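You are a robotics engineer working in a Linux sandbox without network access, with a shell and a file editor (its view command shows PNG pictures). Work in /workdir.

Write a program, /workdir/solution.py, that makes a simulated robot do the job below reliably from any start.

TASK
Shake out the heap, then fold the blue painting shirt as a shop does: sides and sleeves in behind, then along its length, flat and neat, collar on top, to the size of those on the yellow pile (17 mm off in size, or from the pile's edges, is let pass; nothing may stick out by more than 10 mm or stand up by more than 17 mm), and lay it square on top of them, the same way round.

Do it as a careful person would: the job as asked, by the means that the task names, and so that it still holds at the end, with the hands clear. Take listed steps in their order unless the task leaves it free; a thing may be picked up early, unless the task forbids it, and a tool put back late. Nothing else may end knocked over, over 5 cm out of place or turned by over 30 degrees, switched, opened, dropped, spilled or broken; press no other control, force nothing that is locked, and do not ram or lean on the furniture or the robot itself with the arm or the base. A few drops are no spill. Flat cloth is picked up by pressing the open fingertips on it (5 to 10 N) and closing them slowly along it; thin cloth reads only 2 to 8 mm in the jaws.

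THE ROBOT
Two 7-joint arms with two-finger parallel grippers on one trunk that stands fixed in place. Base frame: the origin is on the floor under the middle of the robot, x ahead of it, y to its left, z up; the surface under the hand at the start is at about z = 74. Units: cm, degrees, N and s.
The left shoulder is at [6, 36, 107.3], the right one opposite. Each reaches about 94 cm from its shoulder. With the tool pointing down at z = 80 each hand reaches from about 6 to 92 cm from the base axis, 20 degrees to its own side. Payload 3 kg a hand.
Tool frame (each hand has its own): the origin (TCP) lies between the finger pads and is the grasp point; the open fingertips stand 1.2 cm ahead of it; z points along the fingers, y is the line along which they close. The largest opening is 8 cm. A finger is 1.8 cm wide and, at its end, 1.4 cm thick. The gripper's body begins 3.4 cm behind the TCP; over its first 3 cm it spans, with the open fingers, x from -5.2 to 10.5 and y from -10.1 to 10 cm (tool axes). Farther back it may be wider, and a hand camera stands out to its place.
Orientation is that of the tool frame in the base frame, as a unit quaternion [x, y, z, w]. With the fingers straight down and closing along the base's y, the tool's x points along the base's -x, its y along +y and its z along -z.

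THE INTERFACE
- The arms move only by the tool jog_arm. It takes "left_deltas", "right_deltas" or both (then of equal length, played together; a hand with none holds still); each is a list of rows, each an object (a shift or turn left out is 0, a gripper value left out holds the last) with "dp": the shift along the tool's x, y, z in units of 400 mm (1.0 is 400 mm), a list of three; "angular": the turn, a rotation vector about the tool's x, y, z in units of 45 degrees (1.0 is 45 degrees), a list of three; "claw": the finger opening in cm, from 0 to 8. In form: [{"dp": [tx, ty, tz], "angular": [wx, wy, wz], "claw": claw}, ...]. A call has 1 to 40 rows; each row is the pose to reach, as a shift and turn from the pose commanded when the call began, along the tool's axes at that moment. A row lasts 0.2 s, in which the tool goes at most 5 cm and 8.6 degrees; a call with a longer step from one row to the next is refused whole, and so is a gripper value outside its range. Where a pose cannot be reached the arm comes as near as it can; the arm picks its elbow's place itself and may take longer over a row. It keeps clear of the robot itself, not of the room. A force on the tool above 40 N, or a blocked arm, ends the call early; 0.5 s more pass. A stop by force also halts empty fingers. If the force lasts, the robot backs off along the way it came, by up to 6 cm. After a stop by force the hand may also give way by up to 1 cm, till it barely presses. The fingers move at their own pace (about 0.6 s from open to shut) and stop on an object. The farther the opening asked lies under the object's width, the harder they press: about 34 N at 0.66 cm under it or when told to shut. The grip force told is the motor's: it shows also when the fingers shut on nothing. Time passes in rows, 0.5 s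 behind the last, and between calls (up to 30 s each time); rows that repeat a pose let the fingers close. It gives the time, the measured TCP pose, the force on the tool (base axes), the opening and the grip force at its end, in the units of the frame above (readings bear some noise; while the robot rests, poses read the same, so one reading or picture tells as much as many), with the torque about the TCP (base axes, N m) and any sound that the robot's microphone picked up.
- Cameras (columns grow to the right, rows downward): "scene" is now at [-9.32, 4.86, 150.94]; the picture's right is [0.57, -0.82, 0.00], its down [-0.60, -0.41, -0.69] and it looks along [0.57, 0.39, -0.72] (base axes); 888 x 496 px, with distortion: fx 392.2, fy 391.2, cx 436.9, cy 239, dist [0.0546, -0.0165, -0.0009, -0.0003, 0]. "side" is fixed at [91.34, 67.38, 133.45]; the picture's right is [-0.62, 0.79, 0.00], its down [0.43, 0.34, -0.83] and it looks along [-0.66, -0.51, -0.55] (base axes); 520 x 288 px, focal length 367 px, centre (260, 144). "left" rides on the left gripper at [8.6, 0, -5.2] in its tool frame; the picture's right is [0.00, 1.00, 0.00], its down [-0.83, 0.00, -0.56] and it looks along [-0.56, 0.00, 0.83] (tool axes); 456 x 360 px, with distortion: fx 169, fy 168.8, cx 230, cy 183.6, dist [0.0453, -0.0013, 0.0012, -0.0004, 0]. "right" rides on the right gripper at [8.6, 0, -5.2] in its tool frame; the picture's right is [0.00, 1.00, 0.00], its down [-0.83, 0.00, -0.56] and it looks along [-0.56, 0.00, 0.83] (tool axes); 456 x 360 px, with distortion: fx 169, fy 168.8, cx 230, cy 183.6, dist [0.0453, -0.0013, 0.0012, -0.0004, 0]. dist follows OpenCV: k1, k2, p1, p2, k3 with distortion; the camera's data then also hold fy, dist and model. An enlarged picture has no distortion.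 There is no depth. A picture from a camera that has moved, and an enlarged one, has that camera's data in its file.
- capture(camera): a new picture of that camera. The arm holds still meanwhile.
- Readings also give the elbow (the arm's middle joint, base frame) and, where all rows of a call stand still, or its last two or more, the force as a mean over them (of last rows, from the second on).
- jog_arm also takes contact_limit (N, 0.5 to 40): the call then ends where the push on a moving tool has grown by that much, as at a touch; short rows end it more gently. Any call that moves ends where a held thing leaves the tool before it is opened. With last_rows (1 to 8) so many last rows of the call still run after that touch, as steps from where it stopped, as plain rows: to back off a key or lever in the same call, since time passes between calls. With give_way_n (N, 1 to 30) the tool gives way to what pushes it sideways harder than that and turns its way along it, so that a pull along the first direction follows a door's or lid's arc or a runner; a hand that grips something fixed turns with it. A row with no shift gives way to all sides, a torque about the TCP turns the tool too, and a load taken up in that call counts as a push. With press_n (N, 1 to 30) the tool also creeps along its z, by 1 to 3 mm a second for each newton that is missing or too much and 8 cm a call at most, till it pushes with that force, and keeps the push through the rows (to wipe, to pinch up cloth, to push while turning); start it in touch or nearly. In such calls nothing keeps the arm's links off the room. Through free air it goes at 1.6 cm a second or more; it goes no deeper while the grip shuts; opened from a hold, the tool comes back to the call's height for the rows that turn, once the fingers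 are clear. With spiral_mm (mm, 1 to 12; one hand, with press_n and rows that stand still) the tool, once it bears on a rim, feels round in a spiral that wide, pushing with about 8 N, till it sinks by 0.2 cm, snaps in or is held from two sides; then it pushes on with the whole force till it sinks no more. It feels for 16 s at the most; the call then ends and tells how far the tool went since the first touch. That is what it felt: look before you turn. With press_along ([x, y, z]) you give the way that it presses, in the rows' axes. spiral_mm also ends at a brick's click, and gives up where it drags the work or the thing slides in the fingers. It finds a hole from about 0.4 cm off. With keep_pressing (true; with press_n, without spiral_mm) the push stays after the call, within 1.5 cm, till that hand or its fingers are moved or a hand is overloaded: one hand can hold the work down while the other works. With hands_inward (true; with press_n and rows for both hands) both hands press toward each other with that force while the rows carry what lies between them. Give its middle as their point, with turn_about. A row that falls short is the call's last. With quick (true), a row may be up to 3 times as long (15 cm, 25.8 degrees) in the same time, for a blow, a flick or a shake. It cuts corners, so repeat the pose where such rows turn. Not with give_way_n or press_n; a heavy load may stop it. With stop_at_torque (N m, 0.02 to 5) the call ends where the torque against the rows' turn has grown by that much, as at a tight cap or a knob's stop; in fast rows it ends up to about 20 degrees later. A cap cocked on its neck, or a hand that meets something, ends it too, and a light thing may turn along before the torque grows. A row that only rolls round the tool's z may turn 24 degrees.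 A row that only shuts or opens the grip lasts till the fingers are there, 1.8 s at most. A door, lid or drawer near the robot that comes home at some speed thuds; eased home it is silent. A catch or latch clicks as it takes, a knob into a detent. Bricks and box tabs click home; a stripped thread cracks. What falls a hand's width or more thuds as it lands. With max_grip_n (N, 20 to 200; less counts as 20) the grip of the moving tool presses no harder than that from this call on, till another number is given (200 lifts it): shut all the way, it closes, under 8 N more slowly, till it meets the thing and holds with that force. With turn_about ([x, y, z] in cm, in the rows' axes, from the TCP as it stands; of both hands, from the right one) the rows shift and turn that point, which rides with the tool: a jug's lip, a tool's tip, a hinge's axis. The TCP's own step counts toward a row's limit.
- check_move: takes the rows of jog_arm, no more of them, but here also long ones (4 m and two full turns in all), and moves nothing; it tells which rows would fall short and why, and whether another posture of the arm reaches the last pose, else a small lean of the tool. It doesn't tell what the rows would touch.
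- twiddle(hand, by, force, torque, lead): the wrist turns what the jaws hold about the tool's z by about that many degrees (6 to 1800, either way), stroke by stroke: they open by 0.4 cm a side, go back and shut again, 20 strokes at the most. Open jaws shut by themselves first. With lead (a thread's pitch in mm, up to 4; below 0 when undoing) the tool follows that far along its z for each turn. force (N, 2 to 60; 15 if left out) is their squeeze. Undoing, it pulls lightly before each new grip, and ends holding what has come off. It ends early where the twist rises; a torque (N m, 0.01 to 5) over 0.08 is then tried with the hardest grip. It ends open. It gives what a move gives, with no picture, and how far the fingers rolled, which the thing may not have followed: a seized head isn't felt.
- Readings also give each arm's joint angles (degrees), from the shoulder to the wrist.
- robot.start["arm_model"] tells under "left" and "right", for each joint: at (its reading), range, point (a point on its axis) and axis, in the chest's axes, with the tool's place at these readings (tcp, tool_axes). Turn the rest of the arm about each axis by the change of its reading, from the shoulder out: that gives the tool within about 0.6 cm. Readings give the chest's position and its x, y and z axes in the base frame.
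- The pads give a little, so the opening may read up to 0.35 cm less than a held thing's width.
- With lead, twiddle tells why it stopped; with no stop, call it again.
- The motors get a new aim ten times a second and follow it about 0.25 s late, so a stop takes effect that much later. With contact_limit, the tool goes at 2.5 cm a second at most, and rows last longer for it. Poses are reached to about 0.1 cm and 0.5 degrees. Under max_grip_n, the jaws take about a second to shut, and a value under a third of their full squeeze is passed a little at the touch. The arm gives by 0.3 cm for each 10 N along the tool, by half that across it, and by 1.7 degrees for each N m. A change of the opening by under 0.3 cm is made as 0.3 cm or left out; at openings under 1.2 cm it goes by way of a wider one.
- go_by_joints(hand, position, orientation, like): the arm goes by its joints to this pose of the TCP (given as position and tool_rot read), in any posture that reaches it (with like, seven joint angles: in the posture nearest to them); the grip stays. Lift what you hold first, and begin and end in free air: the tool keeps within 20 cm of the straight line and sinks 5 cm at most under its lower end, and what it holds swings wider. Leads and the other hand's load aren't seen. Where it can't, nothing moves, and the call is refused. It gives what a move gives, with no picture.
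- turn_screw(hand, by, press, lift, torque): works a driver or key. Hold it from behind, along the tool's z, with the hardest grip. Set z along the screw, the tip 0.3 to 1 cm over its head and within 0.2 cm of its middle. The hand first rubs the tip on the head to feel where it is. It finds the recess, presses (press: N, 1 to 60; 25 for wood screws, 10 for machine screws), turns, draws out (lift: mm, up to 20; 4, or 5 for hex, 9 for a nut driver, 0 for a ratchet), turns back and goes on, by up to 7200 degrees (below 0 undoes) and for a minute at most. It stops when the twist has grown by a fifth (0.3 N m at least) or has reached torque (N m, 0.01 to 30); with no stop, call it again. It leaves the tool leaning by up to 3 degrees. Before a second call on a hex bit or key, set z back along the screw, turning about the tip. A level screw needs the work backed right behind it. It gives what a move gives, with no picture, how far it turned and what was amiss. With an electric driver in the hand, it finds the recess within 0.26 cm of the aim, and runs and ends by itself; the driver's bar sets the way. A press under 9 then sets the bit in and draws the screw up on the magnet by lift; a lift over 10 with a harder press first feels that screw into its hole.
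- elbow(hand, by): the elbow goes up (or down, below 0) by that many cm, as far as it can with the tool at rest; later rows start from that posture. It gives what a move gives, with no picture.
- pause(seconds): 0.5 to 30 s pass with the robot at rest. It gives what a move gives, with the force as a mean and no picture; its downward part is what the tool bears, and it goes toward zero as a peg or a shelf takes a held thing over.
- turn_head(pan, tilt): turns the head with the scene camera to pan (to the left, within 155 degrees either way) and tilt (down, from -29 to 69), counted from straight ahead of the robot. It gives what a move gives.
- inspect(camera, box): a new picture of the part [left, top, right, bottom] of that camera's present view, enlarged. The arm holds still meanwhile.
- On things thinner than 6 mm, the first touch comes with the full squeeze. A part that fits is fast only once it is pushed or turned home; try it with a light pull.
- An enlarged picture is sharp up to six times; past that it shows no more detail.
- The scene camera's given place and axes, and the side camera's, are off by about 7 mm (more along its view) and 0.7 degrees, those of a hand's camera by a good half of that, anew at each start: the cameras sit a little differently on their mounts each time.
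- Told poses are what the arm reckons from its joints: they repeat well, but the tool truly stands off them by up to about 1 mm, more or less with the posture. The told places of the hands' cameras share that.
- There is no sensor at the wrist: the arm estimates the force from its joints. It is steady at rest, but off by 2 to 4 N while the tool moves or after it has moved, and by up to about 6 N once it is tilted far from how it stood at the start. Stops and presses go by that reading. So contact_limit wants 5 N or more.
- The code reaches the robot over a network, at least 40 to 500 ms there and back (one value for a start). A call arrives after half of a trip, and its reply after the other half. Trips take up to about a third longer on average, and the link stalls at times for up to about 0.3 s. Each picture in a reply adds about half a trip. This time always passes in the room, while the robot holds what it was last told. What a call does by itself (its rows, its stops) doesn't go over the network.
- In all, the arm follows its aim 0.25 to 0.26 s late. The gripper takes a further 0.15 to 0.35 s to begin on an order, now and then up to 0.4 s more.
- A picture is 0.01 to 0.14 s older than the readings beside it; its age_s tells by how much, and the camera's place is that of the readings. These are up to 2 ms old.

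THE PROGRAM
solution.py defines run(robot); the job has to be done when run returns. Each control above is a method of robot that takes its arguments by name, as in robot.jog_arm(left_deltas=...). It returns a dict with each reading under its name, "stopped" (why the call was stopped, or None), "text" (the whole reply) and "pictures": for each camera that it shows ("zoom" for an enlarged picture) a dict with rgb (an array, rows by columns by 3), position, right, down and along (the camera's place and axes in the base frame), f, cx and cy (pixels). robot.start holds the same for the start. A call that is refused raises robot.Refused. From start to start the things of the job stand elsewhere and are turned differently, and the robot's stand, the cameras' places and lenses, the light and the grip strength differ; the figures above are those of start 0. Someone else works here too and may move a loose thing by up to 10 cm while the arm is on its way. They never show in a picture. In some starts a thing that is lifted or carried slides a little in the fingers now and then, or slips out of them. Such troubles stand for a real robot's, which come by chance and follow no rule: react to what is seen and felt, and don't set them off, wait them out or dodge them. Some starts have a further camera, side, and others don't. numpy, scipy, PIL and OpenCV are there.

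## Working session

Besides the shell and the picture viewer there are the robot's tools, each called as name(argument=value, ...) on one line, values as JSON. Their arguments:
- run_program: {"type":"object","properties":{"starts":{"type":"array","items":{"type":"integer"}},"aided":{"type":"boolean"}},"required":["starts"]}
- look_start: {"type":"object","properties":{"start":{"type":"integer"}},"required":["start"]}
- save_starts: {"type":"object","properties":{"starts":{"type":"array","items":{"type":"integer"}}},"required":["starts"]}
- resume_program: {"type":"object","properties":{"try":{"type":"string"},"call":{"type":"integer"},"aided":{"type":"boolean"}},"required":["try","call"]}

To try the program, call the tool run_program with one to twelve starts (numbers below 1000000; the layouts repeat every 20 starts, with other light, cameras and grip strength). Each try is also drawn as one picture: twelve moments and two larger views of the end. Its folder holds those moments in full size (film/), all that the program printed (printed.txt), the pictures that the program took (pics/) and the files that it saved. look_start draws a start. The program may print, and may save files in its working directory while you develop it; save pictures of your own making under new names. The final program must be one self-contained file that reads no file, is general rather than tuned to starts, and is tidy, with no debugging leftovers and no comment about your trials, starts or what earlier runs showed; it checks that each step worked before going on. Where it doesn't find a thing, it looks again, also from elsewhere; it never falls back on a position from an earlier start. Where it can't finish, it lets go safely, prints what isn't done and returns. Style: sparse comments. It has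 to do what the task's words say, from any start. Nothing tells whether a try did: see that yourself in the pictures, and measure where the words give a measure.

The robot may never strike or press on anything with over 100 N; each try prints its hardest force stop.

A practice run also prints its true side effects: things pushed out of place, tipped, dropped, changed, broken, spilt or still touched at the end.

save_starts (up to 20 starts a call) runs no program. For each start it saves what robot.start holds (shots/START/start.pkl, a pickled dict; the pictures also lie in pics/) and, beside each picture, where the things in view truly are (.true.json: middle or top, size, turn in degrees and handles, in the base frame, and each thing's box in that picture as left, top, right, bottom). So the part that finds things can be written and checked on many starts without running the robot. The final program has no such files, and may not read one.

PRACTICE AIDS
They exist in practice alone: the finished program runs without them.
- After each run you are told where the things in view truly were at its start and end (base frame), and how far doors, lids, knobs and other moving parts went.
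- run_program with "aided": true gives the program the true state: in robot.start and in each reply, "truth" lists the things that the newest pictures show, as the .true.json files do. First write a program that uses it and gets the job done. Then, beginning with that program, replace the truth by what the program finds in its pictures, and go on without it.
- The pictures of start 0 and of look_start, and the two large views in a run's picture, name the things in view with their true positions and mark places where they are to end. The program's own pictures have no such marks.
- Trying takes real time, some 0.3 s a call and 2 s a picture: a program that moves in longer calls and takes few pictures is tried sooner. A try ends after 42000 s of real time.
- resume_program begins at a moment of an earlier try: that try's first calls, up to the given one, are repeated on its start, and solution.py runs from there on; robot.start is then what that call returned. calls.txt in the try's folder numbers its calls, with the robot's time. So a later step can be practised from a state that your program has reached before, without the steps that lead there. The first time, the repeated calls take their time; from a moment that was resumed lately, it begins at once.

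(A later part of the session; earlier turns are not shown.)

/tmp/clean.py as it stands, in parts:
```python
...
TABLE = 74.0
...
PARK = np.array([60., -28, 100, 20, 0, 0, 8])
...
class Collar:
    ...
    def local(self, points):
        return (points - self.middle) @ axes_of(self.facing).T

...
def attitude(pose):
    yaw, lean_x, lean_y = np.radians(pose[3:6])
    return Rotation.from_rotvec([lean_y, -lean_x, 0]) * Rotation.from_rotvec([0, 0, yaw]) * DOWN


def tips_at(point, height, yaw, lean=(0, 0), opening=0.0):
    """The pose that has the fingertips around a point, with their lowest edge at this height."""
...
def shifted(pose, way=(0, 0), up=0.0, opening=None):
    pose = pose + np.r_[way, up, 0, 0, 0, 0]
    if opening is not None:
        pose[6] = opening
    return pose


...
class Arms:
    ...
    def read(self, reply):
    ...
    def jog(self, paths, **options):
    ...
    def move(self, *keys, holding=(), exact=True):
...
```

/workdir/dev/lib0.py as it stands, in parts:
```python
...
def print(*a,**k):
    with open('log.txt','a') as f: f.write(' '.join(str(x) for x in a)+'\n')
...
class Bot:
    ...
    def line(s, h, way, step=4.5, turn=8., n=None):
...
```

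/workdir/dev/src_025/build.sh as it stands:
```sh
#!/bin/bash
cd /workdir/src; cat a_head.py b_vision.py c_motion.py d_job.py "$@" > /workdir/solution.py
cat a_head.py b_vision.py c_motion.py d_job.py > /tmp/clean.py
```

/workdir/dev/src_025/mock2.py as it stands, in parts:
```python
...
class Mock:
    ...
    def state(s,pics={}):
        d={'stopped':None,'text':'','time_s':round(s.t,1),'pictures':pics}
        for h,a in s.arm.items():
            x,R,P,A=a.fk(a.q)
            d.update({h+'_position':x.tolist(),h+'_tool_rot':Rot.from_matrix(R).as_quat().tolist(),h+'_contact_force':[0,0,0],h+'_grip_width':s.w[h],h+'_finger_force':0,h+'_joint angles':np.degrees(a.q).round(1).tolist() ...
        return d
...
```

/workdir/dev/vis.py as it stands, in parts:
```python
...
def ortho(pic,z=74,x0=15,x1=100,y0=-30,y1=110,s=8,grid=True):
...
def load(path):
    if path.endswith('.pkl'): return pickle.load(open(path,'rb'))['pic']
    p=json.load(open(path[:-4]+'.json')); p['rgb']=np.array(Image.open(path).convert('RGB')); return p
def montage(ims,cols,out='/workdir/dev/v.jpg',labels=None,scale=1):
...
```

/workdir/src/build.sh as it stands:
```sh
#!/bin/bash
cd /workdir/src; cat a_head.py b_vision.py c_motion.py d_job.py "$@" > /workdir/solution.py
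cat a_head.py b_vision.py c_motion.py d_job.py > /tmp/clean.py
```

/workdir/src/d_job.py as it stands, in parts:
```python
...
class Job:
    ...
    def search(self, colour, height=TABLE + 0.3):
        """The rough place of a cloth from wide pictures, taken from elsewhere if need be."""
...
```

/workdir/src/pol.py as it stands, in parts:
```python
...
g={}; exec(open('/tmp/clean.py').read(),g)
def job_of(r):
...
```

```bash
cd /workdir/runs; for r in 026_start3 026_start16 026_start18 026_start19; do echo == $r; grep -E "pinch|Trying" $r/printed.txt | cut -c1-200; done; grep -h "pinch" 025*/printed.txt | cut -c1-200 | head -60
```

```text
== 026_start3
#17 t=45.8 r=387 trail/pinch | l [62.6,30.5,75.5] w0.08 F[1,1,9] q[-37,49,34] | r [60.0,-28.0,100.0] w8.00 F[0,0,2] q[-6,0,51] 
Trying again, as a pinch caught nothing.
#23 t=60.3 r=919 trail/pinch | l [61.9,32.1,75.8] w0.00 F[0,1,10] q[-45,57,39] | r [59.9,-28.0,100.0] w8.00 F[0,0,2] q[-6,1,52] 
Trying again, as a pinch caught nothing.
#29 t=79.0 r=1407 trail/pinch | l [59.9,34.2,76.2] w0.38 F[1,-1,9] q[-37,49,31] | r [60.0,-28.0,100.0] w8.00 F[0,0,1] q[-6,0,51] 
#38 t=114.1 r=2064 spread/pinch | l [60.5,49.5,75.4] w0.34 F[-3,-3,9] q[-31,42,30] | r [38.2,24.0,75.7] w0.42 F[2,3,9] q[18,-24,39] 
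#50 t=157.1 r=2778 trail/pinch | l [65.5,25.6,75.7] w0.38 F[-1,-1,9] q[10,-14,28] | r [60.1,-27.8,100.1] w7.98 F[1,0,0] q[-14,1,52] 
#59 t=190.2 r=3265 trail/pinch | l [43.1,22.3,75.6] w0.08 F[0,-1,9] q[14,-3,17] | r [60.0,-28.1,100.0] w7.98 F[-2,0,2] q[-14,1,52] 
Trying again, as a pinch caught nothing.
#65 t=211.8 r=3610 spread/pinch | l [51.3,61.1,75.5] w0.38 F[-1,-1,9] q[-1,3,18] | r [42.0,23.3,75.6] w0.42 F[-1,0,9] q[4,-4,39] 
#76 t=251.0 r=4236 trail/pinch | l [39.3,69.2,75.6] w0.36 F[1,-2,9] q[0,0,14] | r [60.2,-27.9,99.9] w7.98 F[1,1,1] q[-7,1,52] 
#85 t=285.0 r=4715 spread/pinch | l [44.6,69.6,75.6] w0.42 F[1,-1,9] q[3,-5,17] | r [42.0,24.0,75.7] w0.38 F[-1,2,9] q[4,-5,40] 
#96 t=321.2 r=5347 trail/pinch | l [70.4,58.9,75.5] w0.08 F[-2,-2,9] q[28,-35,43] | r [59.9,-28.1,100.0] w7.96 F[1,1,1] q[0,0,51] 
Trying again, as a pinch caught nothing.
#102 t=335.9 r=5446 trail/pinch | l [69.7,58.4,75.5] w0.00 F[1,-2,10] q[24,-29,40] | r [60.0,-28.0,100.0] w7.96 F[1,1,2] q[1,0,51] 
Trying again, as a pinch caught nothing.
#108 t=350.8 r=5574 trail/pinch | l [55.6,39.4,75.4] w0.00 F[-2,-1,7] q[22,-36,20] | r [60.0,-28.0,100.0] w7.96 F[1,0,1] q[1,0,52] 
Trying again, as a pinch caught nothing.
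== 026_start16
#17 t=43.5 r=395 trail/pinch | l [52.8,47.6,75.5] w0.14 F[0,2,9] q[-9,18,15] | r [60.0,-28.0,100.0] w7.99 F[-1,1,-1] q[-8,1,51] 
Trying again, as the left hand has no hold of the cloth.
#24 t=67.5 r=1007 trail/pinch | l [64.3,31.1,76.0] w0.38 F[-2,1,9] q[2,-3,25] | r [60.0,-28.0,100.0] w7.99 F[-1,0,1] q[-8,1,51] 
#33 t=100.2 r=1761 spread/pinch | l [49.9,65.3,75.7] w0.29 F[-1,1,10] q[-8,12,20] | r [39.5,23.7,75.4] w0.24 F[2,3,9] q[18,-22,40] 
#44 t=137.2 r=2349 trail/pinch | l [40.8,66.6,75.5] w0.26 F[1,2,9] q[-7,16,13] | r [60.2,-27.8,100.0] w7.99 F[0,1,0] q[-19,2,52] 
#53 t=171.1 r=2818 spread/pinch | l [62.3,68.3,75.5] w0.36 F[-2,0,9] q[-3,3,34] | r [41.4,24.3,75.5] w0.29 F[-1,2,8] q[9,-12,40] 
#64 t=209.0 r=3363 lay_by_shoulders/pinch | l [66.3,43.6,75.5] w0.29 F[-2,2,9] q[14,-10,36] | r [48.6,26.9,75.5] w0.36 F[-1,0,9] q[-13,15,41] 
#74 t=242.5 r=3915 tug/pinch | l [70.0,34.3,75.4] w0.26 F[-1,0,9] q[10,-14,32] | r [59.8,-27.8,100.1] w7.99 F[0,0,0] q[-22,2,51] 
#83 t=263.6 r=4113 fold_first_side/fold_behind/pinch | l [81.0,26.5,75.4] w0.36 F[-2,0,10] q[2,-2,50] | r [41.6,28.7,75.5] w0.38 F[1,-3,11] q[-10,2,41] 
#90 t=284.4 r=4389 fold_second_side/fold_behind/pinch | l [77.9,35.4,75.4] w0.43 F[0,5,10] q[-1,1,43] | r [37.5,35.4,75.5] w0.41 F[-1,2,10] q[-12,1,48] 
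#99 t=317.7 r=5012 lay_on_pile/pinch | l [57.5,33.6,75.8] w0.77 F[2,2,10] q[8,44,29] | r [57.4,24.8,75.7] w0.70 F[0,0,10] q[-3,10,49] 
== 026_start18
#17 t=42.7 r=465 trail/pinch | l [52.7,48.0,75.5] w0.14 F[-1,-2,8] q[-12,23,15] | r [60.0,-28.0,100.0] w7.99 F[-1,0,0] q[-6,0,51] 
#26 t=75.6 r=1385 spread/pinch | l [57.6,69.7,75.7] w0.31 F[-1,-2,9] q[-17,24,31] | r [39.6,27.9,75.6] w0.38 F[1,2,8] q[19,-23,45] 
#37 t=110.6 r=2036 spread/pinch | l [69.3,61.3,75.5] w0.32 F[-1,-3,9] q[-14,18,40] | r [40.6,22.7,75.7] w0.34 F[1,4,9] q[13,-16,38] 
#48 t=145.7 r=2701 lay_by_shoulders/pinch | l [62.2,42.3,75.6] w0.47 F[0,-1,9] q[-7,14,32] | r [44.3,28.4,75.8] w0.72 F[-2,0,9] q[-11,11,39] 
#58 t=177.9 r=3282 tug/pinch | l [69.3,36.0,75.5] w0.32 F[-1,0,10] q[-13,17,33] | r [60.2,-28.0,100.2] w7.99 F[-1,1,0] q[-18,2,52] 
Trying again, as the hem does not lie flat.
== 026_start19
#17 t=40.1 r=382 trail/pinch | l [62.1,30.5,75.7] w0.32 F[-1,0,9] q[-25,33,28] | r [60.0,-28.0,100.0] w7.99 F[0,-1,0] q[-10,1,51] 
#26 t=71.0 r=1276 spread/pinch | l [66.7,64.1,75.6] w0.30 F[0,-3,9] q[-29,36,42] | r [40.9,23.6,75.6] w0.35 F[1,2,10] q[16,-19,40] 
#37 t=107.5 r=2032 lay_by_shoulders/pinch | l [64.4,44.1,75.6] w0.38 F[-1,0,9] q[-20,28,37] | r [47.2,27.0,75.8] w0.35 F[-1,2,9] q[-4,3,40] 
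#48 t=139.9 r=2513 tug/pinch | l [71.2,33.8,75.5] w0.32 F[-2,-2,9] q[9,-12,34] | r [59.9,-28.0,100.1] w7.94 F[1,-1,0] q[-9,1,52] 
#57 t=158.5 r=2692 fold_first_side/fold_behind/pinch | l [80.0,26.8,75.5] w0.32 F[1,-4,11] q[1,-1,47] | r [44.0,26.2,75.5] w0.38 F[-1,-4,10] q[-1,-10,38] 
Trying again, as the first side is not folded in.
#17 t=42.2 r=480 shake_out/trail/pinch | l [64.4,31.1,76.0] w0.38 F[-2,0,9] q[-12,16,27] | r [60.0,-28.0,100.0] w8.00 F[-1,0,-1] q[-4,0,52] 
#26 t=75.1 r=1236 shake_out/spread/pinch | l [59.5,62.2,75.5] w0.38 F[-3,-4,9] q[-13,19,28] | r [40.1,22.8,75.5] w0.38 F[1,1,9] q[19,-24,39] 
#37 t=111.0 r=1912 shake_out/spread/pinch | l [41.0,72.0,75.6] w0.49 F[0,-3,9] q[-22,35,21] | r [37.5,26.4,75.4] w0.20 F[0,2,9] q[17,-20,42] 
#48 t=148.4 r=2723 take_shoulders/pinch | l [62.3,43.6,75.6] w0.42 F[0,-1,10] q[-9,20,31] | r [49.9,23.2,75.6] w0.34 F[0,1,9] q[-6,10,36] 
#17 t=41.2 r=479 shake_out/trail/pinch | l [64.3,31.3,75.9] w0.43 F[1,-2,9] q[-39,50,38] | r [60.0,-28.1,100.0] w8.00 F[-2,-1,-1] q[-15,1,51] 
#26 t=73.7 r=1230 shake_out/spread/pinch | l [59.9,61.9,75.4] w0.45 F[0,-4,9] q[-32,43,35] | r [40.4,22.8,75.4] w0.48 F[-1,3,9] q[14,-18,38] 
#38 t=110.3 r=1887 take_shoulders/pinch | l [61.4,45.6,75.5] w0.46 F[-2,0,11] q[6,2,29] | r [48.3,27.8,75.5] w0.43 F[-3,2,9] q[-6,8,41] 
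#54 t=145.3 r=2506 take_shoulders/pinch | l [37.1,20.6,75.6] w0.31 F[-1,1,15] q[146,-12,-28] | r [61.2,20.7,75.4] w0.37 F[-1,3,9] q[5,-7,57] 
#66 t=180.6 r=3037 fold_first_side/draw_on_table/tug/pinch | l [72.4,31.9,75.3] w0.35 F[0,1,9] q[10,-13,36] | r [60.2,-28.0,99.8] w7.95 F[-4,1,-1] q[-16,2,52] 
#73 t=197.3 r=3207 fold_first_side/fold_behind/pinch | l [78.8,23.8,75.4] w0.42 F[1,-4,9] q[2,-2,46] | r [40.5,25.9,75.4] w0.64 F[-1,-3,12] q[-4,-8,35] 
#80 t=217.0 r=3477 fold_second_side/fold_behind/pinch | l [77.1,37.3,75.4] w0.46 F[1,4,11] q[-1,1,42] | r [38.1,35.4,75.5] w0.45 F[-3,2,7] q[-4,-6,49] 
#89 t=246.3 r=4273 lay_on_pile/pinch | l [57.6,34.5,75.8] w0.81 F[2,0,13] q[9,37,24] | r [58.2,25.0,75.7] w0.80 F[-1,-2,10] q[6,8,41] 
#17 t=41.5 r=480 shake_out/trail/pinch | l [64.6,31.2,75.9] w0.35 F[1,2,9] q[-10,12,26] | r [60.0,-28.0,100.0] w8.01 F[0,1,0] q[-10,1,52] 
#26 t=72.8 r=1219 shake_out/spread/pinch | l [60.9,62.1,75.7] w0.46 F[-2,-4,9] q[-11,15,30] | r [40.0,22.3,75.6] w0.35 F[3,6,9] q[15,-20,37] 
#37 t=108.7 r=1985 shake_out/spread/pinch | l [60.8,56.6,75.4] w0.40 F[0,-1,10] q[-13,18,27] | r [39.8,20.4,75.6] w0.31 F[-1,1,9] q[7,-9,34] 
#48 t=146.2 r=2868 shake_out/spread/pinch | l [63.7,55.3,75.4] w0.44 F[-1,-2,9] q[-14,19,30] | r [38.8,20.0,75.8] w0.35 F[1,4,9] q[2,-3,33] 
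#59 t=180.8 r=3540 shake_out/trail/pinch | l [36.7,57.2,75.6] w0.29 F[2,-3,10] q[-29,26,28] | r [60.0,-27.8,100.0] w8.01 F[0,2,0] q[-49,6,52] 
#68 t=214.0 r=4396 shake_out/spread/pinch | l [52.3,64.9,75.6] w0.31 F[-2,-3,9] q[-24,35,26] | r [43.2,21.9,75.4] w0.35 F[0,5,9] q[-4,6,38] 
#80 t=255.3 r=5291 shake_out/spread/pinch | l [58.0,65.0,75.4] w0.37 F[-2,-2,9] q[-22,30,30] | r [37.6,21.4,75.4] w0.33 F[0,5,9] q[25,-32,38] 
#91 t=290.9 r=5880 shake_out/trail/pinch | l [63.0,38.5,75.4] w0.42 F[-3,0,9] q[-16,24,26] | r [60.1,-27.8,100.1] w8.01 F[1,1,0] q[-4,0,52] 
#100 t=325.7 r=6578 shake_out/spread/pinch | l [55.4,65.5,75.6] w0.51 F[0,-3,8] q[-25,35,30] | r [42.1,21.6,75.4] w0.33 F[1,4,11] q[20,-25,39] 
#17 t=42.6 r=452 shake_out/trail/pinch | l [64.5,31.4,76.0] w0.30 F[-2,-1,9] q[-11,16,27] | r [60.0,-28.0,100.1] w8.00 F[0,0,0] q[-10,1,52] 
#26 t=78.0 r=1276 shake_out/spread/pinch | l [60.4,62.3,75.5] w0.38 F[-3,-2,9] q[-13,18,29] | r [40.7,24.4,75.5] w0.45 F[0,1,10] q[17,-21,41] 
#40 t=119.6 r=2057 take_shoulders/pinch | l [60.8,46.1,75.5] w0.42 F[-3,-1,9] q[-12,19,32] | r [41.9,32.2,75.6] w0.40 F[-1,0,9] q[-1,-2,43] 
#71 t=188.6 r=2797 take_shoulders/pinch | l [37.6,24.2,75.7] w0.45 F[-1,1,9] q[-20,-24,-11] | r [61.5,25.3,75.5] w0.40 F[-1,1,9] q[29,-43,53] 
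```

```bash
cd /workdir/runs; ls 026_start3 026_start3/film; head -30 026_start3/calls.txt | cut -c1-400; grep -v truth 026_start16/printed.txt | sed -n 14,26p | cut -c1-330
```

```text
026_start3:
calls.txt
film
film.png
pics
printed.txt
solution.py

026_start3/film:
00_0s.png
01_22s.png
02_46s.png
03_79s.png
04_98s.png
05_122s.png
06_141s.png
07_178s.png
08_216s.png
09_267s.png
10_313s.png
11_354s.png
1 1.4 s turn_head
2 6.5 s jog_arm
3 8.5 s jog_arm
4 8.9 s inspect
5 14.1 s jog_arm
6 16.4 s jog_arm
7 16.8 s inspect
8 18.7 s capture
9 22.0 s jog_arm
10 22.4 s inspect
11 24.7 s jog_arm
12 30.0 s jog_arm
13 33.8 s jog_arm
14 34.2 s inspect
15 35.3 s check_move
16 38.3 s jog_arm
17 45.8 s jog_arm
18 49.0 s jog_arm
19 51.5 s jog_arm
20 52.0 s inspect
21 53.2 s check_move
22 56.3 s jog_arm
23 60.3 s jog_arm
24 63.6 s jog_arm
25 67.0 s jog_arm
26 67.5 s inspect
27 68.5 s check_move
28 71.3 s jog_arm
29 79.0 s jog_arm
30 83.5 s jog_arm
  #14 inspect left see_shirt/look
   area 312 spots 6 collar None loose (np.float64(17.9), False, [3.6, 7.1], [48.0, 38.0], -171)
#16 t=35.9 r=128 trail/descend | l [52.7,47.6,77.2] w3.55 F[0,2,0] q[-10,17,17] | r [60.0,-28.0,100.0] w7.99 F[-1,1,-1] q[-8,1,51] 
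#17 t=43.5 r=395 trail/pinch | l [52.8,47.6,75.5] w0.14 F[0,2,9] q[-9,18,15] | r [60.0,-28.0,100.0] w7.99 F[-1,1,-1] q[-8,1,51] 
#18 t=48.0 r=522 trail | l [57.5,72.1,130.8] w0.00 F[0,1,0] q[-30,12,106] | r [60.0,-28.0,100.0] w7.99 F[0,0,0] q[-8,1,51] 
Trying again, as the left hand has no hold of the cloth.
#19 t=50.5 r=530 recover/let_go/release | l [57.4,72.0,134.1] w4.01 F[1,3,1] q[-28,18,120] | r [60.0,-28.0,100.0] w7.99 F[0,0,0] q[-8,1,51] 
#20 t=53.4 r=541 see_shirt/look | l [66.4,42.0,114.2] w7.99 F[0,3,0] q[-14,3,102] | r [60.0,-27.9,100.0] w7.99 F[0,0,-1] q[-8,1,51] 
  #21 inspect left see_shirt/look
   area 312 spots 6 collar None loose (np.float64(20.7), False, [7.2, 5.6], [51.0, 31.0], -128)
#23 t=59.8 r=618 trail/descend | l [64.2,31.1,77.1] w3.46 F[0,4,0] q[2,-2,26] | r [60.0,-28.0,100.0] w7.99 F[-1,0,0] q[-8,1,51] 
#24 t=67.5 r=1007 trail/pinch | l [64.3,31.1,76.0] w0.38 F[-2,1,9] q[2,-3,25] | r [60.0,-28.0,100.0] w7.99 F[-1,0,1] q[-8,1,51] 
#25 t=72.3 r=1126 trail | l [57.5,72.1,130.7] w0.31 F[0,2,0] q[-18,7,104] | r [60.0,-28.0,100.0] w7.99 F[1,1,0] q[-8,1,51] 
```

```bash
cd /workdir/runs; python3 - <<'E'
import re,glob
for f in sorted(glob.glob('02[3-6]*/printed.txt')):
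    L=[l for l in open(f) if l.startswith('#')]
    out=[]
    for a,b in zip(L,L[1:]):
        if 'pinch' in b.split('|')[0]:
            t=lambda l:float(re.search(r't=(\S+)',l)[1])
            w=[x for x in re.findall(r' w(\S+)',b) if float(x)<2]; F0=re.findall(r'F\[\S+,(\S+)\]',a)
            out.append('%s %.1f w%s F0=%s'%(b.split()[3].split('/')[-2][:6],t(b)-t(a),'/'.join(w),'/'.join(F0[:len(w)])))
    print(f[:-12],' | '.join(out))
E
```

```text
023_start0 pick 3.4 w0.15 F0=0 | pick 3.1 w0.21 F0=0 | pick 2.9 w0.21/0.19 F0=0/0 | pick 6.4 w0.36 F0=-2 | pick 3.7 w0.19 F0=1 | pick 2.5 w0.36 F0=0 | pick 3.1 w0.21 F0=0 | pick 2.7 w0.21/0.23 F0=2/-1 | pick 2.6 w0.32 F0=-2 | pick 2.7 w0.32/0.19 F0=0/1
023_start1 pick 4.0 w0.18 F0=1 | pick 2.6 w0.18 F0=1 | pick 2.8 w0.18/0.30 F0=-1/0 | pick 2.5 w0.27 F0=2 | pick 3.0 w0.24/0.30 F0=0/0 | pick 2.6 w0.21 F0=1 | pick 2.6 w0.18/0.24 F0=1/0 | pick 3.9 w0.21 F0=2 | pick 3.4 w0.21/0.21 F0=0/3 | pick 3.2 w0.21 F0=0 | pick 2.4 w0.21/0.24 F0=0/0
023_start2 pick 3.3 w0.20 F0=1 | pick 2.1 w0.00 F0=2 | pick 3.1 w0.20 F0=1 | pick 3.0 w0.18 F0=-1 | pick 2.6 w0.18 F0=0 | pick 3.1 w0.18/0.23 F0=1/0 | pick 6.1 w0.41 F0=0 | pick 2.5 w0.20 F0=-1 | pick 2.5 w0.20/0.31 F0=1/1 | pick 2.8 w0.27 F0=1 | pick 2.6 w0.34 F0=0 | pick 2.4 w0.25 F0=0 | pick 2.6 w0.25/0.18 F0=-1/-1
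023_start4 pick 4.5 w0.18 F0=1 | pick 3.3 w0.24 F0=1 | pick 3.1 w0.24/0.00 F0=0/1 | pick 2.9 w0.39 F0=0 | pick 2.6 w0.18 F0=0 | pick 2.6 w0.39 F0=-2 | pick 2.9 w0.33 F0=0 | pick 2.6 w0.33/0.00 F0=-1/-1 | pick 6.2 w0.00 F0=0 | pick 3.2 w0.00 F0=-1 | pick 3.7 w0.00 F0=0 | pick 3.4 w0.00 F0=0
024_start0 trail 2.9 w0.55 F0=0 | spread 8.1 w0.38/0.69 F0=2/0 | spread 7.7 w0.36/0.46 F0=0/1 | spread 7.5 w0.42/0.38 F0=1/0 | trail 8.3 w0.46 F0=-1 | take_s 8.4 w0.32/0.29 F0=0/1
024_start1 trail 3.6 w0.42 F0=1 | spread 8.2 w0.42/0.69 F0=0/3 | spread 7.8 w0.36/0.42 F0=0/2 | spread 7.6 w0.45/0.42 F0=0/0 | trail 8.0 w0.24 F0=1 | spread 7.8 w0.51/0.36 F0=-1/3
024_start13 trail 3.3 w0.43 F0=2 | spread 7.9 w0.43/0.51 F0=0/2 | trail 3.6 w0.35 F0=-1 | spread 4.7 w0.30/0.46 F0=1/1 | spread 8.1 w0.38/0.41 F0=-2/1 | trail 4.0 w0.46 F0=0 | spread 8.3 w0.35/0.49 F0=-1/0
024_start6 trail 3.5 w0.42 F0=0 | spread 9.2 w0.40/0.50 F0=-1/2 | trail 8.1 w0.38 F0=0 | take_s 9.2 w0.40/0.45 F0=-1/2 | tug 8.2 w0.30 F0=0 | fold_b 2.7 w0.38/0.40 F0=0/2 | fold_b 2.6 w0.42/0.40 F0=0/2 | lay_on 6.0 w0.75/0.78 F0=0/1
025_start12 trail 7.8 w0.38 F0=0 | spread 9.4 w0.38/0.38 F0=1/1 | spread 7.4 w0.49/0.20 F0=-3/0 | take_s 9.0 w0.42/0.34 F0=-1/0
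025_start14 trail 7.4 w0.43 F0=0 | spread 8.2 w0.45/0.48 F0=-2/-1 | take_s 7.2 w0.46/0.43 F0=1/-2 | take_s 8.2 w0.31/0.37 F0=0/0 | tug 8.2 w0.35 F0=0 | fold_b 3.1 w0.42/0.64 F0=-1/-1 | fold_b 3.1 w0.46/0.45 F0=0/-2 | lay_on 9.8 w0.81/0.80 F0=-1/-2
025_start15 trail 7.8 w0.35 F0=0 | spread 7.8 w0.46/0.35 F0=1/1 | spread 7.5 w0.40/0.31 F0=0/1 | spread 8.5 w0.44/0.35 F0=-2/0 | trail 7.1 w0.29 F0=0 | spread 8.4 w0.31/0.35 F0=0/2 | spread 7.3 w0.37/0.33 F0=0/1 | trail 7.6 w0.42 F0=0 | spread 8.3 w0.51/0.33 F0=2/1
025_start17 trail 7.3 w0.30 F0=2 | spread 8.5 w0.38/0.45 F0=1/3 | take_s 7.6 w0.42/0.40 F0=1/0 | take_s 8.3 w0.45/0.40 F0=3/-1
026_start16 trail 7.6 w0.14 F0=0 | trail 7.7 w0.38 F0=0 | spread 7.4 w0.29/0.24 F0=3/1 | trail 7.7 w0.26 F0=0 | spread 7.4 w0.36/0.29 F0=0/0 | lay_by 7.4 w0.29/0.36 F0=3/1 | tug 8.1 w0.26 F0=2 | fold_b 2.7 w0.36/0.38 F0=-1/2 | fold_b 3.3 w0.43/0.41 F0=2/1 | lay_on 11.0 w0.77/0.70 F0=0/0
026_start18 trail 8.0 w0.14 F0=0 | spread 7.7 w0.31/0.38 F0=-1/-1 | spread 8.5 w0.32/0.34 F0=-2/1 | lay_by 7.6 w0.47/0.72 F0=1/0 | tug 8.6 w0.32 F0=2
026_start19 trail 7.2 w0.32 F0=0 | spread 7.2 w0.30/0.35 F0=1/1 | lay_by 8.4 w0.38/0.35 F0=-1/1 | tug 7.2 w0.32 F0=1 | fold_b 3.3 w0.32/0.38 F0=-1/1
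026_start3 trail 7.5 w0.08 F0=1 | trail 4.0 w0.00 F0=1 | trail 7.7 w0.38 F0=2 | spread 8.8 w0.34/0.42 F0=1/3 | trail 9.8 w0.38 F0=1 | trail 7.8 w0.08 F0=0 | spread 8.7 w0.38/0.42 F0=1/1 | trail 7.9 w0.36 F0=-1 | spread 7.8 w0.42/0.38 F0=1/2 | trail 7.8 w0.08 F0=1 | trail 2.9 w0.00 F0=0 | trail 3.5 w0.00 F0=0
```

```bash
cd /workdir/src; python3 - <<'E'
exec(open('/tmp/clean.py').read())
r=np.random.default_rng(0); n=0
for i in range(200):
    p=np.r_[0,0,0,r.uniform(-180,180),r.normal(0,10,2),3]
    v=(attitude(p).inv()*attitude(p)).as_rotvec(degrees=True); n+=np.any(v!=0)
print(n,v)
E
grep -v truth ../runs/026_start3/printed.txt | sed -n '/#93/,$p' | cut -c1-260 | head -30; ls ../runs/026_start3/pics | tail -22 | grep png
```

```text
0 [0. 0. 0.]
  #93 inspect left see_shirt/look
   area 1163 spots 0 collar None loose None
#95 t=313.4 r=5213 trail/descend | l [70.4,58.8,77.1] w3.55 F[2,-1,1] q[29,-34,44] | r [59.9,-28.1,100.0] w7.96 F[1,1,1] q[0,0,51] 
#96 t=321.2 r=5347 trail/pinch | l [70.4,58.9,75.5] w0.08 F[-2,-2,9] q[28,-35,43] | r [59.9,-28.1,100.0] w7.96 F[1,1,1] q[0,0,51] 
Trying again, as a pinch caught nothing.
#97 t=324.2 r=5391 recover/let_go/release | l [70.3,58.8,83.0] w3.99 F[2,-3,1] q[31,-31,48] | r [59.9,-28.0,100.0] w7.96 F[0,1,0] q[0,0,51] 
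#98 t=327.8 r=5399 see_shirt/look | l [66.5,42.2,114.5] w8.00 F[0,0,0] q[33,-13,104] | r [60.0,-28.0,100.0] w7.96 F[0,1,1] q[1,0,51] 
  #99 inspect left see_shirt/look
   area 1155 spots 0 collar None loose None
#101 t=333.0 r=5418 trail/descend | l [69.5,58.3,77.1] w3.55 F[2,-1,0] q[24,-29,41] | r [60.0,-28.0,100.0] w7.96 F[1,1,1] q[1,0,51] 
#102 t=335.9 r=5446 trail/pinch | l [69.7,58.4,75.5] w0.00 F[1,-2,10] q[24,-29,40] | r [60.0,-28.0,100.0] w7.96 F[1,1,2] q[1,0,51] 
Trying again, as a pinch caught nothing.
#103 t=339.8 r=5506 recover/let_go/release | l [69.6,58.4,83.2] w3.99 F[0,-2,-1] q[27,-25,46] | r [60.0,-28.0,100.0] w7.96 F[1,1,1] q[1,0,51] 
#104 t=342.7 r=5513 see_shirt/look | l [66.4,42.0,114.2] w8.00 F[2,-4,1] q[33,-13,103] | r [60.0,-28.0,100.0] w7.96 F[0,1,1] q[1,0,52] 
  #105 inspect left see_shirt/look
   area 1155 spots 0 collar None loose None
#107 t=347.3 r=5523 trail/descend | l [55.6,39.4,77.1] w3.51 F[-1,-2,0] q[24,-34,22] | r [60.0,-28.0,100.0] w7.96 F[1,0,1] q[1,0,52] 
#108 t=350.8 r=5574 trail/pinch | l [55.6,39.4,75.4] w0.00 F[-2,-1,7] q[22,-36,20] | r [60.0,-28.0,100.0] w7.96 F[1,0,1] q[1,0,52] 
Trying again, as a pinch caught nothing.
#109 t=354.0 r=5624 recover/let_go/release | l [55.6,39.4,83.2] w3.99 F[2,-1,-1] q[32,-24,28] | r [60.0,-27.9,100.0] w7.96 F[1,0,1] q[1,0,52] 
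Not done: the shirt could not be laid out.
Traceback (most recent call last):
  File "solution.py", line 1002, in run
    job.work()
    ~~~~~~~~^^
  File "solution.py", line 987, in work
    self.lay_out()
    ~~~~~~~~~~~~^^
  File "solution.py", line 759, in lay_out
    raise Setback('the shirt could not be laid out')
058_scene.png
065_zoom.png
077_zoom.png
084_zoom.png
093_scene.png
098_zoom.png
109_zoom.png
117_scene.png
121_zoom.png
128_zoom.png
135_zoom.png
```

```bash
cd /workdir/src; cat y_pin.py; grep -l "def stage" ../runs/0*/solution.py | xargs grep -l "PIN\|pin_test" ; for r in 017 018 019 020 021 022; do echo == $r; tail -25 ../runs/${r}_start9/solution.py | head -12 | cut -c1-140; done 2>/dev/null | head -100; grep -n -A16 "def pinch" ../dev/src_025/c_motion.py
```

```text
SNAP = {}


def stage(robot):
    job = Job(robot)
    job.front = 34.6
    arms = job.arms
    arms.move({'right': shifted(PARK, (-10, 0))}, exact=False)
    def hem_x(y):
        return np.interp(y, [25, 32, 40, 55], [37.6, 37.8, 38.3, 39.8])
    # y, inset, yaw, opening, force, creep way
    for y, inset, yaw, opening, force, creep in ((32.5, 1.5, 0, 5, 10, None), (48, 1.2, -45, 4.5, 9, 45), (40, 0.3, 0, 5, 10, None),
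                                                 (32.5, 1.0, 30, 5, 9, None), (47, 2.5, 0, 7.5, 10, None), (39, 2, 0, 4, 18, None)):
        point = np.array([hem_x(y) + inset, y])
        grip = job.grips('left', point, yaw, opening)[0]
        print('VARIANT', y, inset, yaw, opening, force, creep)
        arms.move({'left': shifted(grip, up=6)}, {'left': shifted(grip, up=0.7)})
        try:
            arms.pinch(['left'], force, slowly=True, creep={'left': unit(creep)} if creep else None)
        except Setback as s:
            print(s)
        low = arms.pose['left']
        arms.move({'left': shifted(low, up=5)})
        robot.capture(camera='left')
        arms.move({'left': shifted(low, up=0.3)}, {'left': shifted(low, up=0.3, opening=opening)}, {'left': shifted(low, up=0.3, opening=opening)},
                  {'left': shifted(low, up=0.3, opening=opening)}, {'left': shifted(low, up=5, opening=opening)})
== 017
        target = np.r_[pile.centre, pile.top]
        for yaw in (way,):
            pose = np.r_[0, 0, 0, yaw, 35 * unit(yaw), 8].astype(float)
            axes = attitude(pose)
            pose[:3] = target - 30 * axes.apply([-0.56, 0, 0.83]) - axes.apply(HAND_CAMERA)
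            pose[2] = max(pose[2], pile.top + 9)
            key = {'left': pose}
            if job.arms.reaches([key]):
                job.arms.move(key, exact=False)
                job.robot.inspect(camera='left', box=[128, 90, 332, 250])

SNAP = {'lay_on_pile/pinch': HANDS, 'lay_on_pile': ['scene', 'left', 'right']}
== 018
    """Low oblique views of the finished pile."""
    pile = job.pile
    for way in (pile.facing - 90, pile.facing):
        target = np.r_[pile.centre, pile.top]
        for yaw in (way,):
            pose = np.r_[0, 0, 0, yaw, 35 * unit(yaw), 8].astype(float)
            axes = attitude(pose)
            pose[:3] = target - 30 * axes.apply([-0.56, 0, 0.83]) - axes.apply(HAND_CAMERA)
            pose[2] = max(pose[2], pile.top + 9)
            key = {'left': pose}
            if job.arms.reaches([key]):
                job.arms.move(key, exact=False)
== 019
        pose[:3] -= attitude(pose).apply(HAND_CAMERA)
        job.arms.move(job.withdraw(), {'left': pose, 'right': PARK}, exact=False)
        job.robot.inspect(camera='left', box=[135 - 32 * side, 50, 325 - 32 * side, 220])

SNAP = {}


def stage(robot):
    job = Job(robot)
    job.front = 34.6
    arms = job.arms
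    c, f, top = np.array([69., 7.1]), -16, 78.2
== 020
        pose = np.r_[centre + (-4, 6 * side), top + 30, 0, -15, 0, 8].astype(float)
        pose[:3] -= attitude(pose).apply(HAND_CAMERA)
        job.arms.move(job.withdraw(), {'left': pose, 'right': PARK}, exact=False)
        job.robot.inspect(camera='left', box=[125 - 32 * side, 35, 335 - 32 * side, 205])

SNAP = {}


def stage(robot):
    job = Job(robot)
    job.front = 34.6
    arms = job.arms
== 021


def stage(robot):
    job = Job(robot)
    job.front = 34.6
    arms = job.arms
    arms.move({'right': shifted(PARK, (-10, 0))}, exact=False)
    def hem_x(y):
        return np.interp(y, [25, 32, 40, 55], [37.6, 37.8, 38.3, 39.8])
    # y, inset, yaw, opening, force, creep way
    for y, inset, yaw, opening, force, creep in ((32.5, 1.5, 0, 5, 10, None), (48, 1.2, -45, 4.5, 9, 45), (40, 0.3, 0, 5, 10, None),
                                                 (32.5, 1.0, 30, 5, 9, None), (47, 2.5, 0, 7.5, 10, None), (39, 2, 0, 4, 18, None)):
== 022
        pose[:3] -= attitude(pose).apply(HAND_CAMERA)
        job.arms.move(job.withdraw(), {'left': pose, 'right': PARK}, exact=False)
        job.robot.inspect(camera='left', box=[125 - 32 * side, 35, 335 - 32 * side, 205])

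SNAP = {'fold_behind': ['right'], 'lay_on_pile': ['scene', 'left']}


def stage(robot):
    global count_spots
    count_spots = lambda cloth: 9
    job = Job(robot)
    job.front, job.camera_error = 34.6, np.array([-0.07, 0.07])
145:    def pinch(self, hands, force, creep=np.zeros(2), slowly=True):
146-        """Presses the open fingertips on the cloth and shuts them; creep keeps one finger in place."""
147-        count = int((max(self.pose[hand][6] for hand in hands) - 1.2) / 0.5)
148-        paths = {}
149-        for hand in hands:
150-            pose = self.pose[hand]
151-            openings = [pose[6], *np.linspace(pose[6], 1.2, count + 1), 0]
152-            # Rows in which the hand stands still wait for the fingers.
153-            drift = creep if slowly else 0.3 * unit(pose[3] + 90)
154-            paths[hand] = [shifted(pose, drift * (pose[6] - max(opening, 0.6)) / 2, 0, opening) for opening in openings]
155-        self.jog(paths, press_n=force)
156-        if not all(map(self.holds, hands)):
157-            raise Miss('a pinch caught nothing')
158-
159-    def release(self, sweeps, opening=4.0, rise=8):
160-        """Opens, strokes the pinched ridge flat and rises."""
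161-        low = {}
```

```bash
cd /workdir/src; cat > y_t.py <<'E'

SNAP = {}


def stage(robot):
    job = Job(robot)
    job.front = 34.6
    arms = job.arms
    arms.move({'right': PARK}, exact=False)
    def go(rows, **kw):
        t = arms.state['time_s']
        arms.jog({'left': rows}, **kw)
        print('    took %.1f' % (arms.state['time_s'] - t), [l for l in arms.state['text'].split('\n') if not l.startswith(('left', 'right', 'chest', 'head', 'time'))])
    for yaw, gap, opening, kind in ((-60, 1.6, 3.5, 'plain'), (-25, 1.6, 3.5, 'plain'), (10, 1.6, 3.5, 'plain'), (-25, 0.7, 3.5, 'plain'), (-25, 3, 3.5, 'plain'),
                           (-25, 1.6, 3.5, 'one'), (-25, 3, 3.5, 'one'), (-25, 1.6, 3.5, 'half'), (-25, 1.6, 3.5, 'creep'), (-25, 3, 3.5, 'creep'), (-25, 1.6, 3.5, 'air')):
        grip = tips_at(np.array([68., 62]), TABLE + 0.3, yaw, (0, 0), opening)
        print('VARIANT', yaw, gap, kind)
        arms.move({'left': shifted(grip, up=7)}, {'left': shifted(grip, up=gap)})
        pose = arms.pose['left']
        openings = [pose[6], *np.linspace(pose[6], 1.2, 5), 0]
        if kind == 'plain':
            go([shifted(pose, opening=o) for o in openings], press_n=9)
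        if kind == 'air':
            go([shifted(pose, opening=o) for o in openings])
        if kind == 'one':
            go([pose], press_n=9)
            pose = arms.pose['left']
            go([shifted(pose, opening=o) for o in openings], press_n=9)
        if kind == 'half':
            go([shifted(pose, opening=o) for o in openings[:4]], press_n=9)
        if kind == 'creep':
            go([shifted(pose, (0.02 * i, 0), opening=o) for i, o in enumerate(openings)], press_n=9)
        arms.move({'left': shifted(grip, up=7, opening=8)})
E
./build.sh z_dev.py y_t.py
```

```text
(no output)
```

run_program(starts=[3], aided=true)

```text
start 3: the program ran to its end; ended at 78 s after 36 calls; force stops 0; side effects: none; picture: runs/027_start3/film.png
truly, at the start (base frame, cm): blue painting shirt middle [58.4, 40.3, 77.0], its own corners (two of the hem, then the upper outer ends) [[51.3, 39.5, 74.2], [56.8, 40.1, 74.1], [62.0, 30.1, 74.1], [52.4, 47.8, 74.1]], the middle of its top edge [67.0, 37.6, 74.4], 20% lying open; folded yellow painting shirt middle [64.2, 7.7, 77.1], turned -92.0 degrees; folded yellow painting shirt middle [65.2, 7.8, 75.0], turned -95.0 degrees; orange paint pan middle [54.0, -19.5, 74.7], turned -89.0 degrees; teal paint pan middle [60.5, -19.5, 74.7], turned -86.0 degrees; brown paint pan middle [67.0, -19.5, 74.7], turned -92.0 degrees; beige paint pan middle [54.0, -24.7, 74.7], turned -87.0 degrees; pink paint pan middle [60.5, -24.7, 74.7], turned -93.0 degrees; purple paint pan middle [73.5, -19.5, 74.7], turned -89.0 degrees; yellow paint pan middle [67.0, -24.7, 74.7], turned -90.0 degrees; green paint pan middle [73.5, -24.7, 74.7], turned -87.0 degrees; blue paint pan middle [54.0, -29.9, 74.7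], turned -94.0 degrees; grey paint pan middle [60.5, -29.9, 74.7], turned -91.0 degrees
truly, at the end (base frame, cm): blue painting shirt middle [58.4, 40.3, 77.0], its own corners (two of the hem, then the upper outer ends) [[51.3, 39.5, 74.2], [56.8, 40.1, 74.1], [62.0, 30.1, 74.1], [52.4, 47.8, 74.1]], the middle of its top edge [67.0, 37.6, 74.4], 20% lying open; grey paint pan middle [60.5, -29.9, 74.7], turned -91.0 degrees; pink paint pan middle [60.5, -24.7, 74.7], turned -93.0 degrees; blue paint pan middle [54.0, -29.9, 74.7], turned -94.0 degrees; beige paint pan middle [54.0, -24.7, 74.7], turned -87.0 degrees; black paint pan middle [67.0, -29.9, 74.7], turned -88.0 degrees; yellow paint pan middle [67.0, -24.7, 74.7], turned -90.0 degrees; teal paint pan middle [60.5, -19.5, 74.7], turned -86.0 degrees; orange paint pan middle [54.0, -19.5, 74.7], turned -89.0 degrees; picture ledge middle [60.5, 87.2, 74.8], turned 0.0 degrees; brown paint pan middle [67.0, -19.5, 74.7], turned -92.0 degrees; red paint pan middle [73.5, -29.9, 74.7], turned -94.0 degrees; green paint pan middle [73.5, -24.7, 74.7], turned -87.0 degrees; purple paint pan middle [73.5, -19.5, 74.7], turned -89.0 degrees; keeper bar middle [54.0, -47.5, 75.3], turned -90.0 degrees; walnut palette block middle [66.5, -47.5, 75.9], turned -90.0 degrees
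5,0,51] 
#18 t=40.2 r=86 go | l [68.0,62.0,76.9] w3.46 F[1,-2,0] q[-20,24,40] | r [60.0,-28.0,100.0] w8.00 F[0,0,1] q[-5,0,51] 
    took 1.1 []
#19 t=43.1 r=92 go | l [68.0,61.9,75.2] w0.00 F[-7,-4,8] q[-20,24,39] | r [59.9,-28.0,100.0] w8.00 F[0,0,1] q[-5,0,51] 
    took 2.9 []
#20 t=44.5 r=94  | l [67.9,62.1,82.2] w7.98 F[1,-2,-1] q[-22,22,44] | r [60.0,-28.0,100.0] w8.00 F[0,0,1] q[-5,0,51] 
VARIANT -25 3 one
#21 t=46.4 r=98  | l [68.1,62.1,78.5] w3.53 F[1,-2,-1] q[-20,22,41] | r [60.0,-28.0,100.0] w8.00 F[0,0,1] q[-5,0,51] 
#22 t=47.5 r=100 go | l [68.1,62.0,78.1] w3.53 F[2,-2,1] q[-20,22,41] | r [60.0,-28.0,100.0] w8.00 F[0,0,1] q[-5,0,51] 
    took 1.1 []
#23 t=50.5 r=105 go | l [68.1,62.0,76.1] w0.00 F[2,-1,2] q[-19,23,39] | r [60.0,-28.0,100.0] w8.00 F[0,0,1] q[-5,0,51] 
    took 3.0 []
#24 t=51.8 r=109  | l [67.9,62.0,82.5] w8.00 F[2,-1,-1] q[-21,20,43] | r [60.0,-28.0,100.0] w8.00 F[0,0,1] q[-5,0,51] 
VARIANT -25 1.6 half
#25 t=53.9 r=113  | l [68.0,62.0,77.1] w3.55 F[1,-1,1] q[-19,22,40] | r [60.0,-28.0,100.0] w8.00 F[0,0,1] q[-5,0,51] 
#26 t=55.8 r=117 go | l [68.0,62.0,76.4] w2.33 F[-1,-2,1] q[-18,22,39] | r [60.0,-28.0,100.0] w8.00 F[0,0,1] q[-5,0,51] 
    took 1.9 []
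#27 t=57.6 r=121  | l [68.0,62.1,82.6] w7.98 F[0,-2,1] q[-20,20,44] | r [60.0,-28.0,100.0] w8.00 F[0,0,1] q[-5,0,51] 
VARIANT -25 1.6 creep
#28 t=59.7 r=125  | l [68.1,62.0,77.1] w3.55 F[2,-2,1] q[-18,21,40] | r [60.0,-28.0,100.0] w8.00 F[0,0,1] q[-5,0,51] 
#29 t=62.4 r=130 go | l [68.1,62.1,75.9] w0.00 F[1,-2,0] q[-17,21,39] | r [60.0,-28.0,100.0] w8.00 F[0,0,0] q[-5,0,51] 
    took 2.7 []
#30 t=64.2 r=135  | l [68.0,61.9,82.5] w8.00 F[1,-1,0] q[-19,18,43] | r [60.0,-28.0,100.0] w8.00 F[0,0,1] q[-5,0,51] 
VARIANT -25 3 creep
#31 t=66.1 r=138  | l [68.0,62.0,78.5] w3.49 F[2,-2,1] q[-17,20,41] | r [60.0,-28.0,100.0] w8.00 F[0,0,1] q[-5,0,51] 
#32 t=69.6 r=145 go | l [68.1,62.0,75.9] w0.00 F[2,-2,1] q[-16,20,39] | r [60.0,-28.0,100.0] w8.00 F[0,0,1] q[-5,0,51] 
    took 3.5 []
#33 t=71.5 r=149  | l [68.0,62.0,82.5] w7.94 F[0,-2,-1] q[-18,18,44] | r [60.0,-28.0,100.0] w8.00 F[0,0,1] q[-5,0,51] 
VARIANT -25 1.6 air
#34 t=73.5 r=153  | l [68.0,62.0,77.0] w3.55 F[2,-1,-1] q[-16,19,39] | r [60.0,-28.0,100.0] w8.00 F[0,0,1] q[-5,0,51] 
#35 t=76.3 r=158 go | l [68.0,62.0,77.1] w0.00 F[2,-1,-1] q[-16,19,39] | r [60.0,-28.0,100.0] w8.00 F[0,0,0] q[-5,0,51] 
    took 2.8 []
#36 t=78.1 r=163  | l [68.0,62.0,82.5] w8.00 F[2,-1,0] q[-18,17,44] | r [60.0,-28.0,100.0] w8.00 F[0,0,0] q[-5,0,51]
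```

```bash
cd /workdir/runs; cut -c1-95 027_start3/printed.txt | head -32; python3 - <<'E'
import pickle
s=pickle.load(open('/workdir/shots/3/start.pkl','rb')); print(s['text'][:1500])
E
```

```text
#1 t=2.2 r=5  | l [34.9,46.8,104.0] w8.00 F[0,-2,0] q[-19,-15,63] | r [60.0,-28.1,100.0] w8.00 
VARIANT -60 1.6 plain
#2 t=5.7 r=15  | l [67.9,62.0,77.1] w3.46 F[1,-2,1] q[-18,21,40] | r [60.0,-28.0,100.0] w8.00 F
#3 t=8.7 r=22 go | l [68.0,62.1,75.2] w0.00 F[2,-1,6] q[-17,21,38] | r [60.0,-28.0,100.0] w8.00
    took 3.0 []
#4 t=10.5 r=25  | l [67.9,62.0,82.3] w7.98 F[1,-1,-1] q[-19,19,44] | r [60.0,-28.0,100.0] w8.00
VARIANT -25 1.6 plain
#5 t=12.9 r=30  | l [68.0,62.1,77.0] w3.51 F[0,-1,0] q[-23,27,41] | r [60.0,-28.0,100.0] w8.00 
#6 t=15.7 r=37 go | l [68.1,62.0,75.2] w0.00 F[0,-2,5] q[-22,28,40] | r [60.0,-28.0,100.0] w8.0
    took 2.8 []
#7 t=17.5 r=40  | l [67.9,61.9,82.3] w8.00 F[0,0,0] q[-25,24,44] | r [60.0,-28.0,100.0] w8.00 F
VARIANT 10 1.6 plain
#8 t=19.9 r=45  | l [68.0,62.0,77.1] w3.46 F[0,-2,1] q[-28,33,42] | r [60.0,-28.0,100.0] w8.00 
#9 t=22.5 r=50 go | l [68.0,62.0,75.2] w0.00 F[-1,-1,1] q[-27,34,41] | r [60.0,-28.0,100.0] w8.
    took 2.6 []
#10 t=23.8 r=53  | l [67.9,61.9,82.4] w7.98 F[1,-1,1] q[-30,30,46] | r [60.0,-28.0,100.0] w8.00
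VARIANT -25 0.7 plain
#11 t=26.1 r=56  | l [68.1,62.0,76.3] w3.53 F[1,-2,3] q[-22,27,40] | r [60.0,-28.0,100.0] w8.00
#12 t=28.6 r=63 go | l [68.1,62.1,75.2] w0.00 F[0,-2,4] q[-22,27,39] | r [60.0,-28.0,100.0] w8.
    took 2.5 []
#13 t=30.4 r=67  | l [67.9,62.0,82.3] w8.00 F[1,-1,-2] q[-24,24,44] | r [60.0,-28.0,100.0] w8.0
VARIANT -25 3 plain
#14 t=32.4 r=71  | l [68.1,62.0,78.5] w3.49 F[0,-1,-1] q[-22,25,41] | r [60.0,-28.0,100.0] w8.0
#15 t=35.1 r=76 go | l [68.0,62.1,76.8] w0.00 F[0,-1,3] q[-21,25,40] | r [60.0,-28.0,100.0] w8.
    took 2.7 []
#16 t=37.0 r=80  | l [68.0,62.0,82.4] w7.96 F[0,-1,1] q[-23,22,45] | r [60.0,-28.0,100.0] w8.00
VARIANT -25 1.6 one
#17 t=39.1 r=83  | l [68.0,62.0,77.2] w3.46 F[0,-2,1] q[-21,24,40] | r [60.0,-28.0,100.0] w8.00
#18 t=40.2 r=86 go | l [68.0,62.0,76.9] w3.46 F[1,-2,0] q[-20,24,40] | r [60.0,-28.0,100.0] w8.
    took 1.1 []
#19 t=43.1 r=92 go | l [68.0,61.9,75.2] w0.00 F[-7,-4,8] q[-20,24,39] | r [59.9,-28.0,100.0] w8
    took 2.9 []
time_s: 0.0
left_position: [34.91, 46.8, 104.01]
left_tool_rot: [0.001, 1.0, -0.001, -0.001]
left_contact_force: [0.0, 0.0, 0.0]
left_ft_torque: [0.0, 0.0, 0.0]
left_grip_width: 8.0
left_finger_force: 0.1
left_joint angles: [-0.9, -45.3, -19.3, 161.5, -15.2, 63.1, -7.7]
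left_elbow: [-11.02, 38.5, 135.09]
right_position: [57.16, 1.04, 106.1]
right_tool_rot: [0.0, 1.0, 0.0, 0.0]
right_contact_force: [0.0, 0.0, 0.0]
right_ft_torque: [0.0, 0.0, 0.0]
right_grip_width: 8.0
right_finger_force: 0.0
right_joint angles: [31.6, 14.9, 4.7, 100.4, -1.4, 64.7, 36.8]
right_elbow: [19.31, -26.98, 135.71]
chest position: [0.01, 0.01, 107.29]
chest axes: [[1.0, 0.0, 0.0], [0.0, 1.0, 0.0], [0.0, 0.0, 1.0]]
head pan, tilt: [24.6, 45.8]
```

```bash
cd /workdir/src; cat > t5.py <<'E'
from pol import *
ims=[];lab=[]
for r,n in (('026_start16',84),('026_start18',62),('026_start19',47),('024_start6',59),('026_start16',96),('026_start18',75),('026_start19',62),('024_start6',72)):
    j,E,pic=job_of(r); p=pic(n); sh=g['find_cloth'](p,'blue',j.front); c=g['find_collar'](sh,16)
    m=np.round(c.middle).astype(int); box=(m[0]-24,m[0]+8,m[1]-18,m[1]+18); s=13
    im=ortho(p,74.3,*box,s=s); f=lambda p:(int((box[3]-p[1])*s),int((box[1]-p[0])*s))
    for q in c.grips: cv2.circle(im,f(q),5,(255,0,255),2)
    A=g['axes_of'](c.facing)
    for sg in (1,-1): cv2.line(im,f(c.middle+np.array([-1.2,5.6*sg])@A),f(c.middle+np.array([-4.6,13.3*sg])@A),(255,255,0))
    print(r,n,round(c.facing,1),np.round(c.local(np.array(c.grips)),1).tolist(),round(c.span,1))
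    ims.append(im); lab.append(f'{r} p{n}')
montage(ims,4,labels=lab)
E
python3 t5.py
```

```text
026_start16 84 -45.0 [[-5.3, -12.1], [-4.8, 12.2]] 24.2
026_start18 62 -49.1 [[-5.8, -10.3], [-4.9, 12.2]] 23.5
026_start19 47 -43.3 [[-5.8, -11.9], [-4.7, 12.3]] 24.5
024_start6 59 -26.7 [[-6.2, -11.2], [-4.5, 12.2]] 23.9
026_start16 96 1.1 [[-5.0, -12.3], [-4.2, 12.4]] 24.0
026_start18 75 6.1 [[-5.6, -11.8], [-4.2, 12.3]] 23.9
026_start19 62 3.1 [[-5.1, -12.0], [-4.4, 12.2]] 23.8
024_start6 72 1.2 [[-5.4, -11.7], [-4.0, 12.2]] 23.4
```

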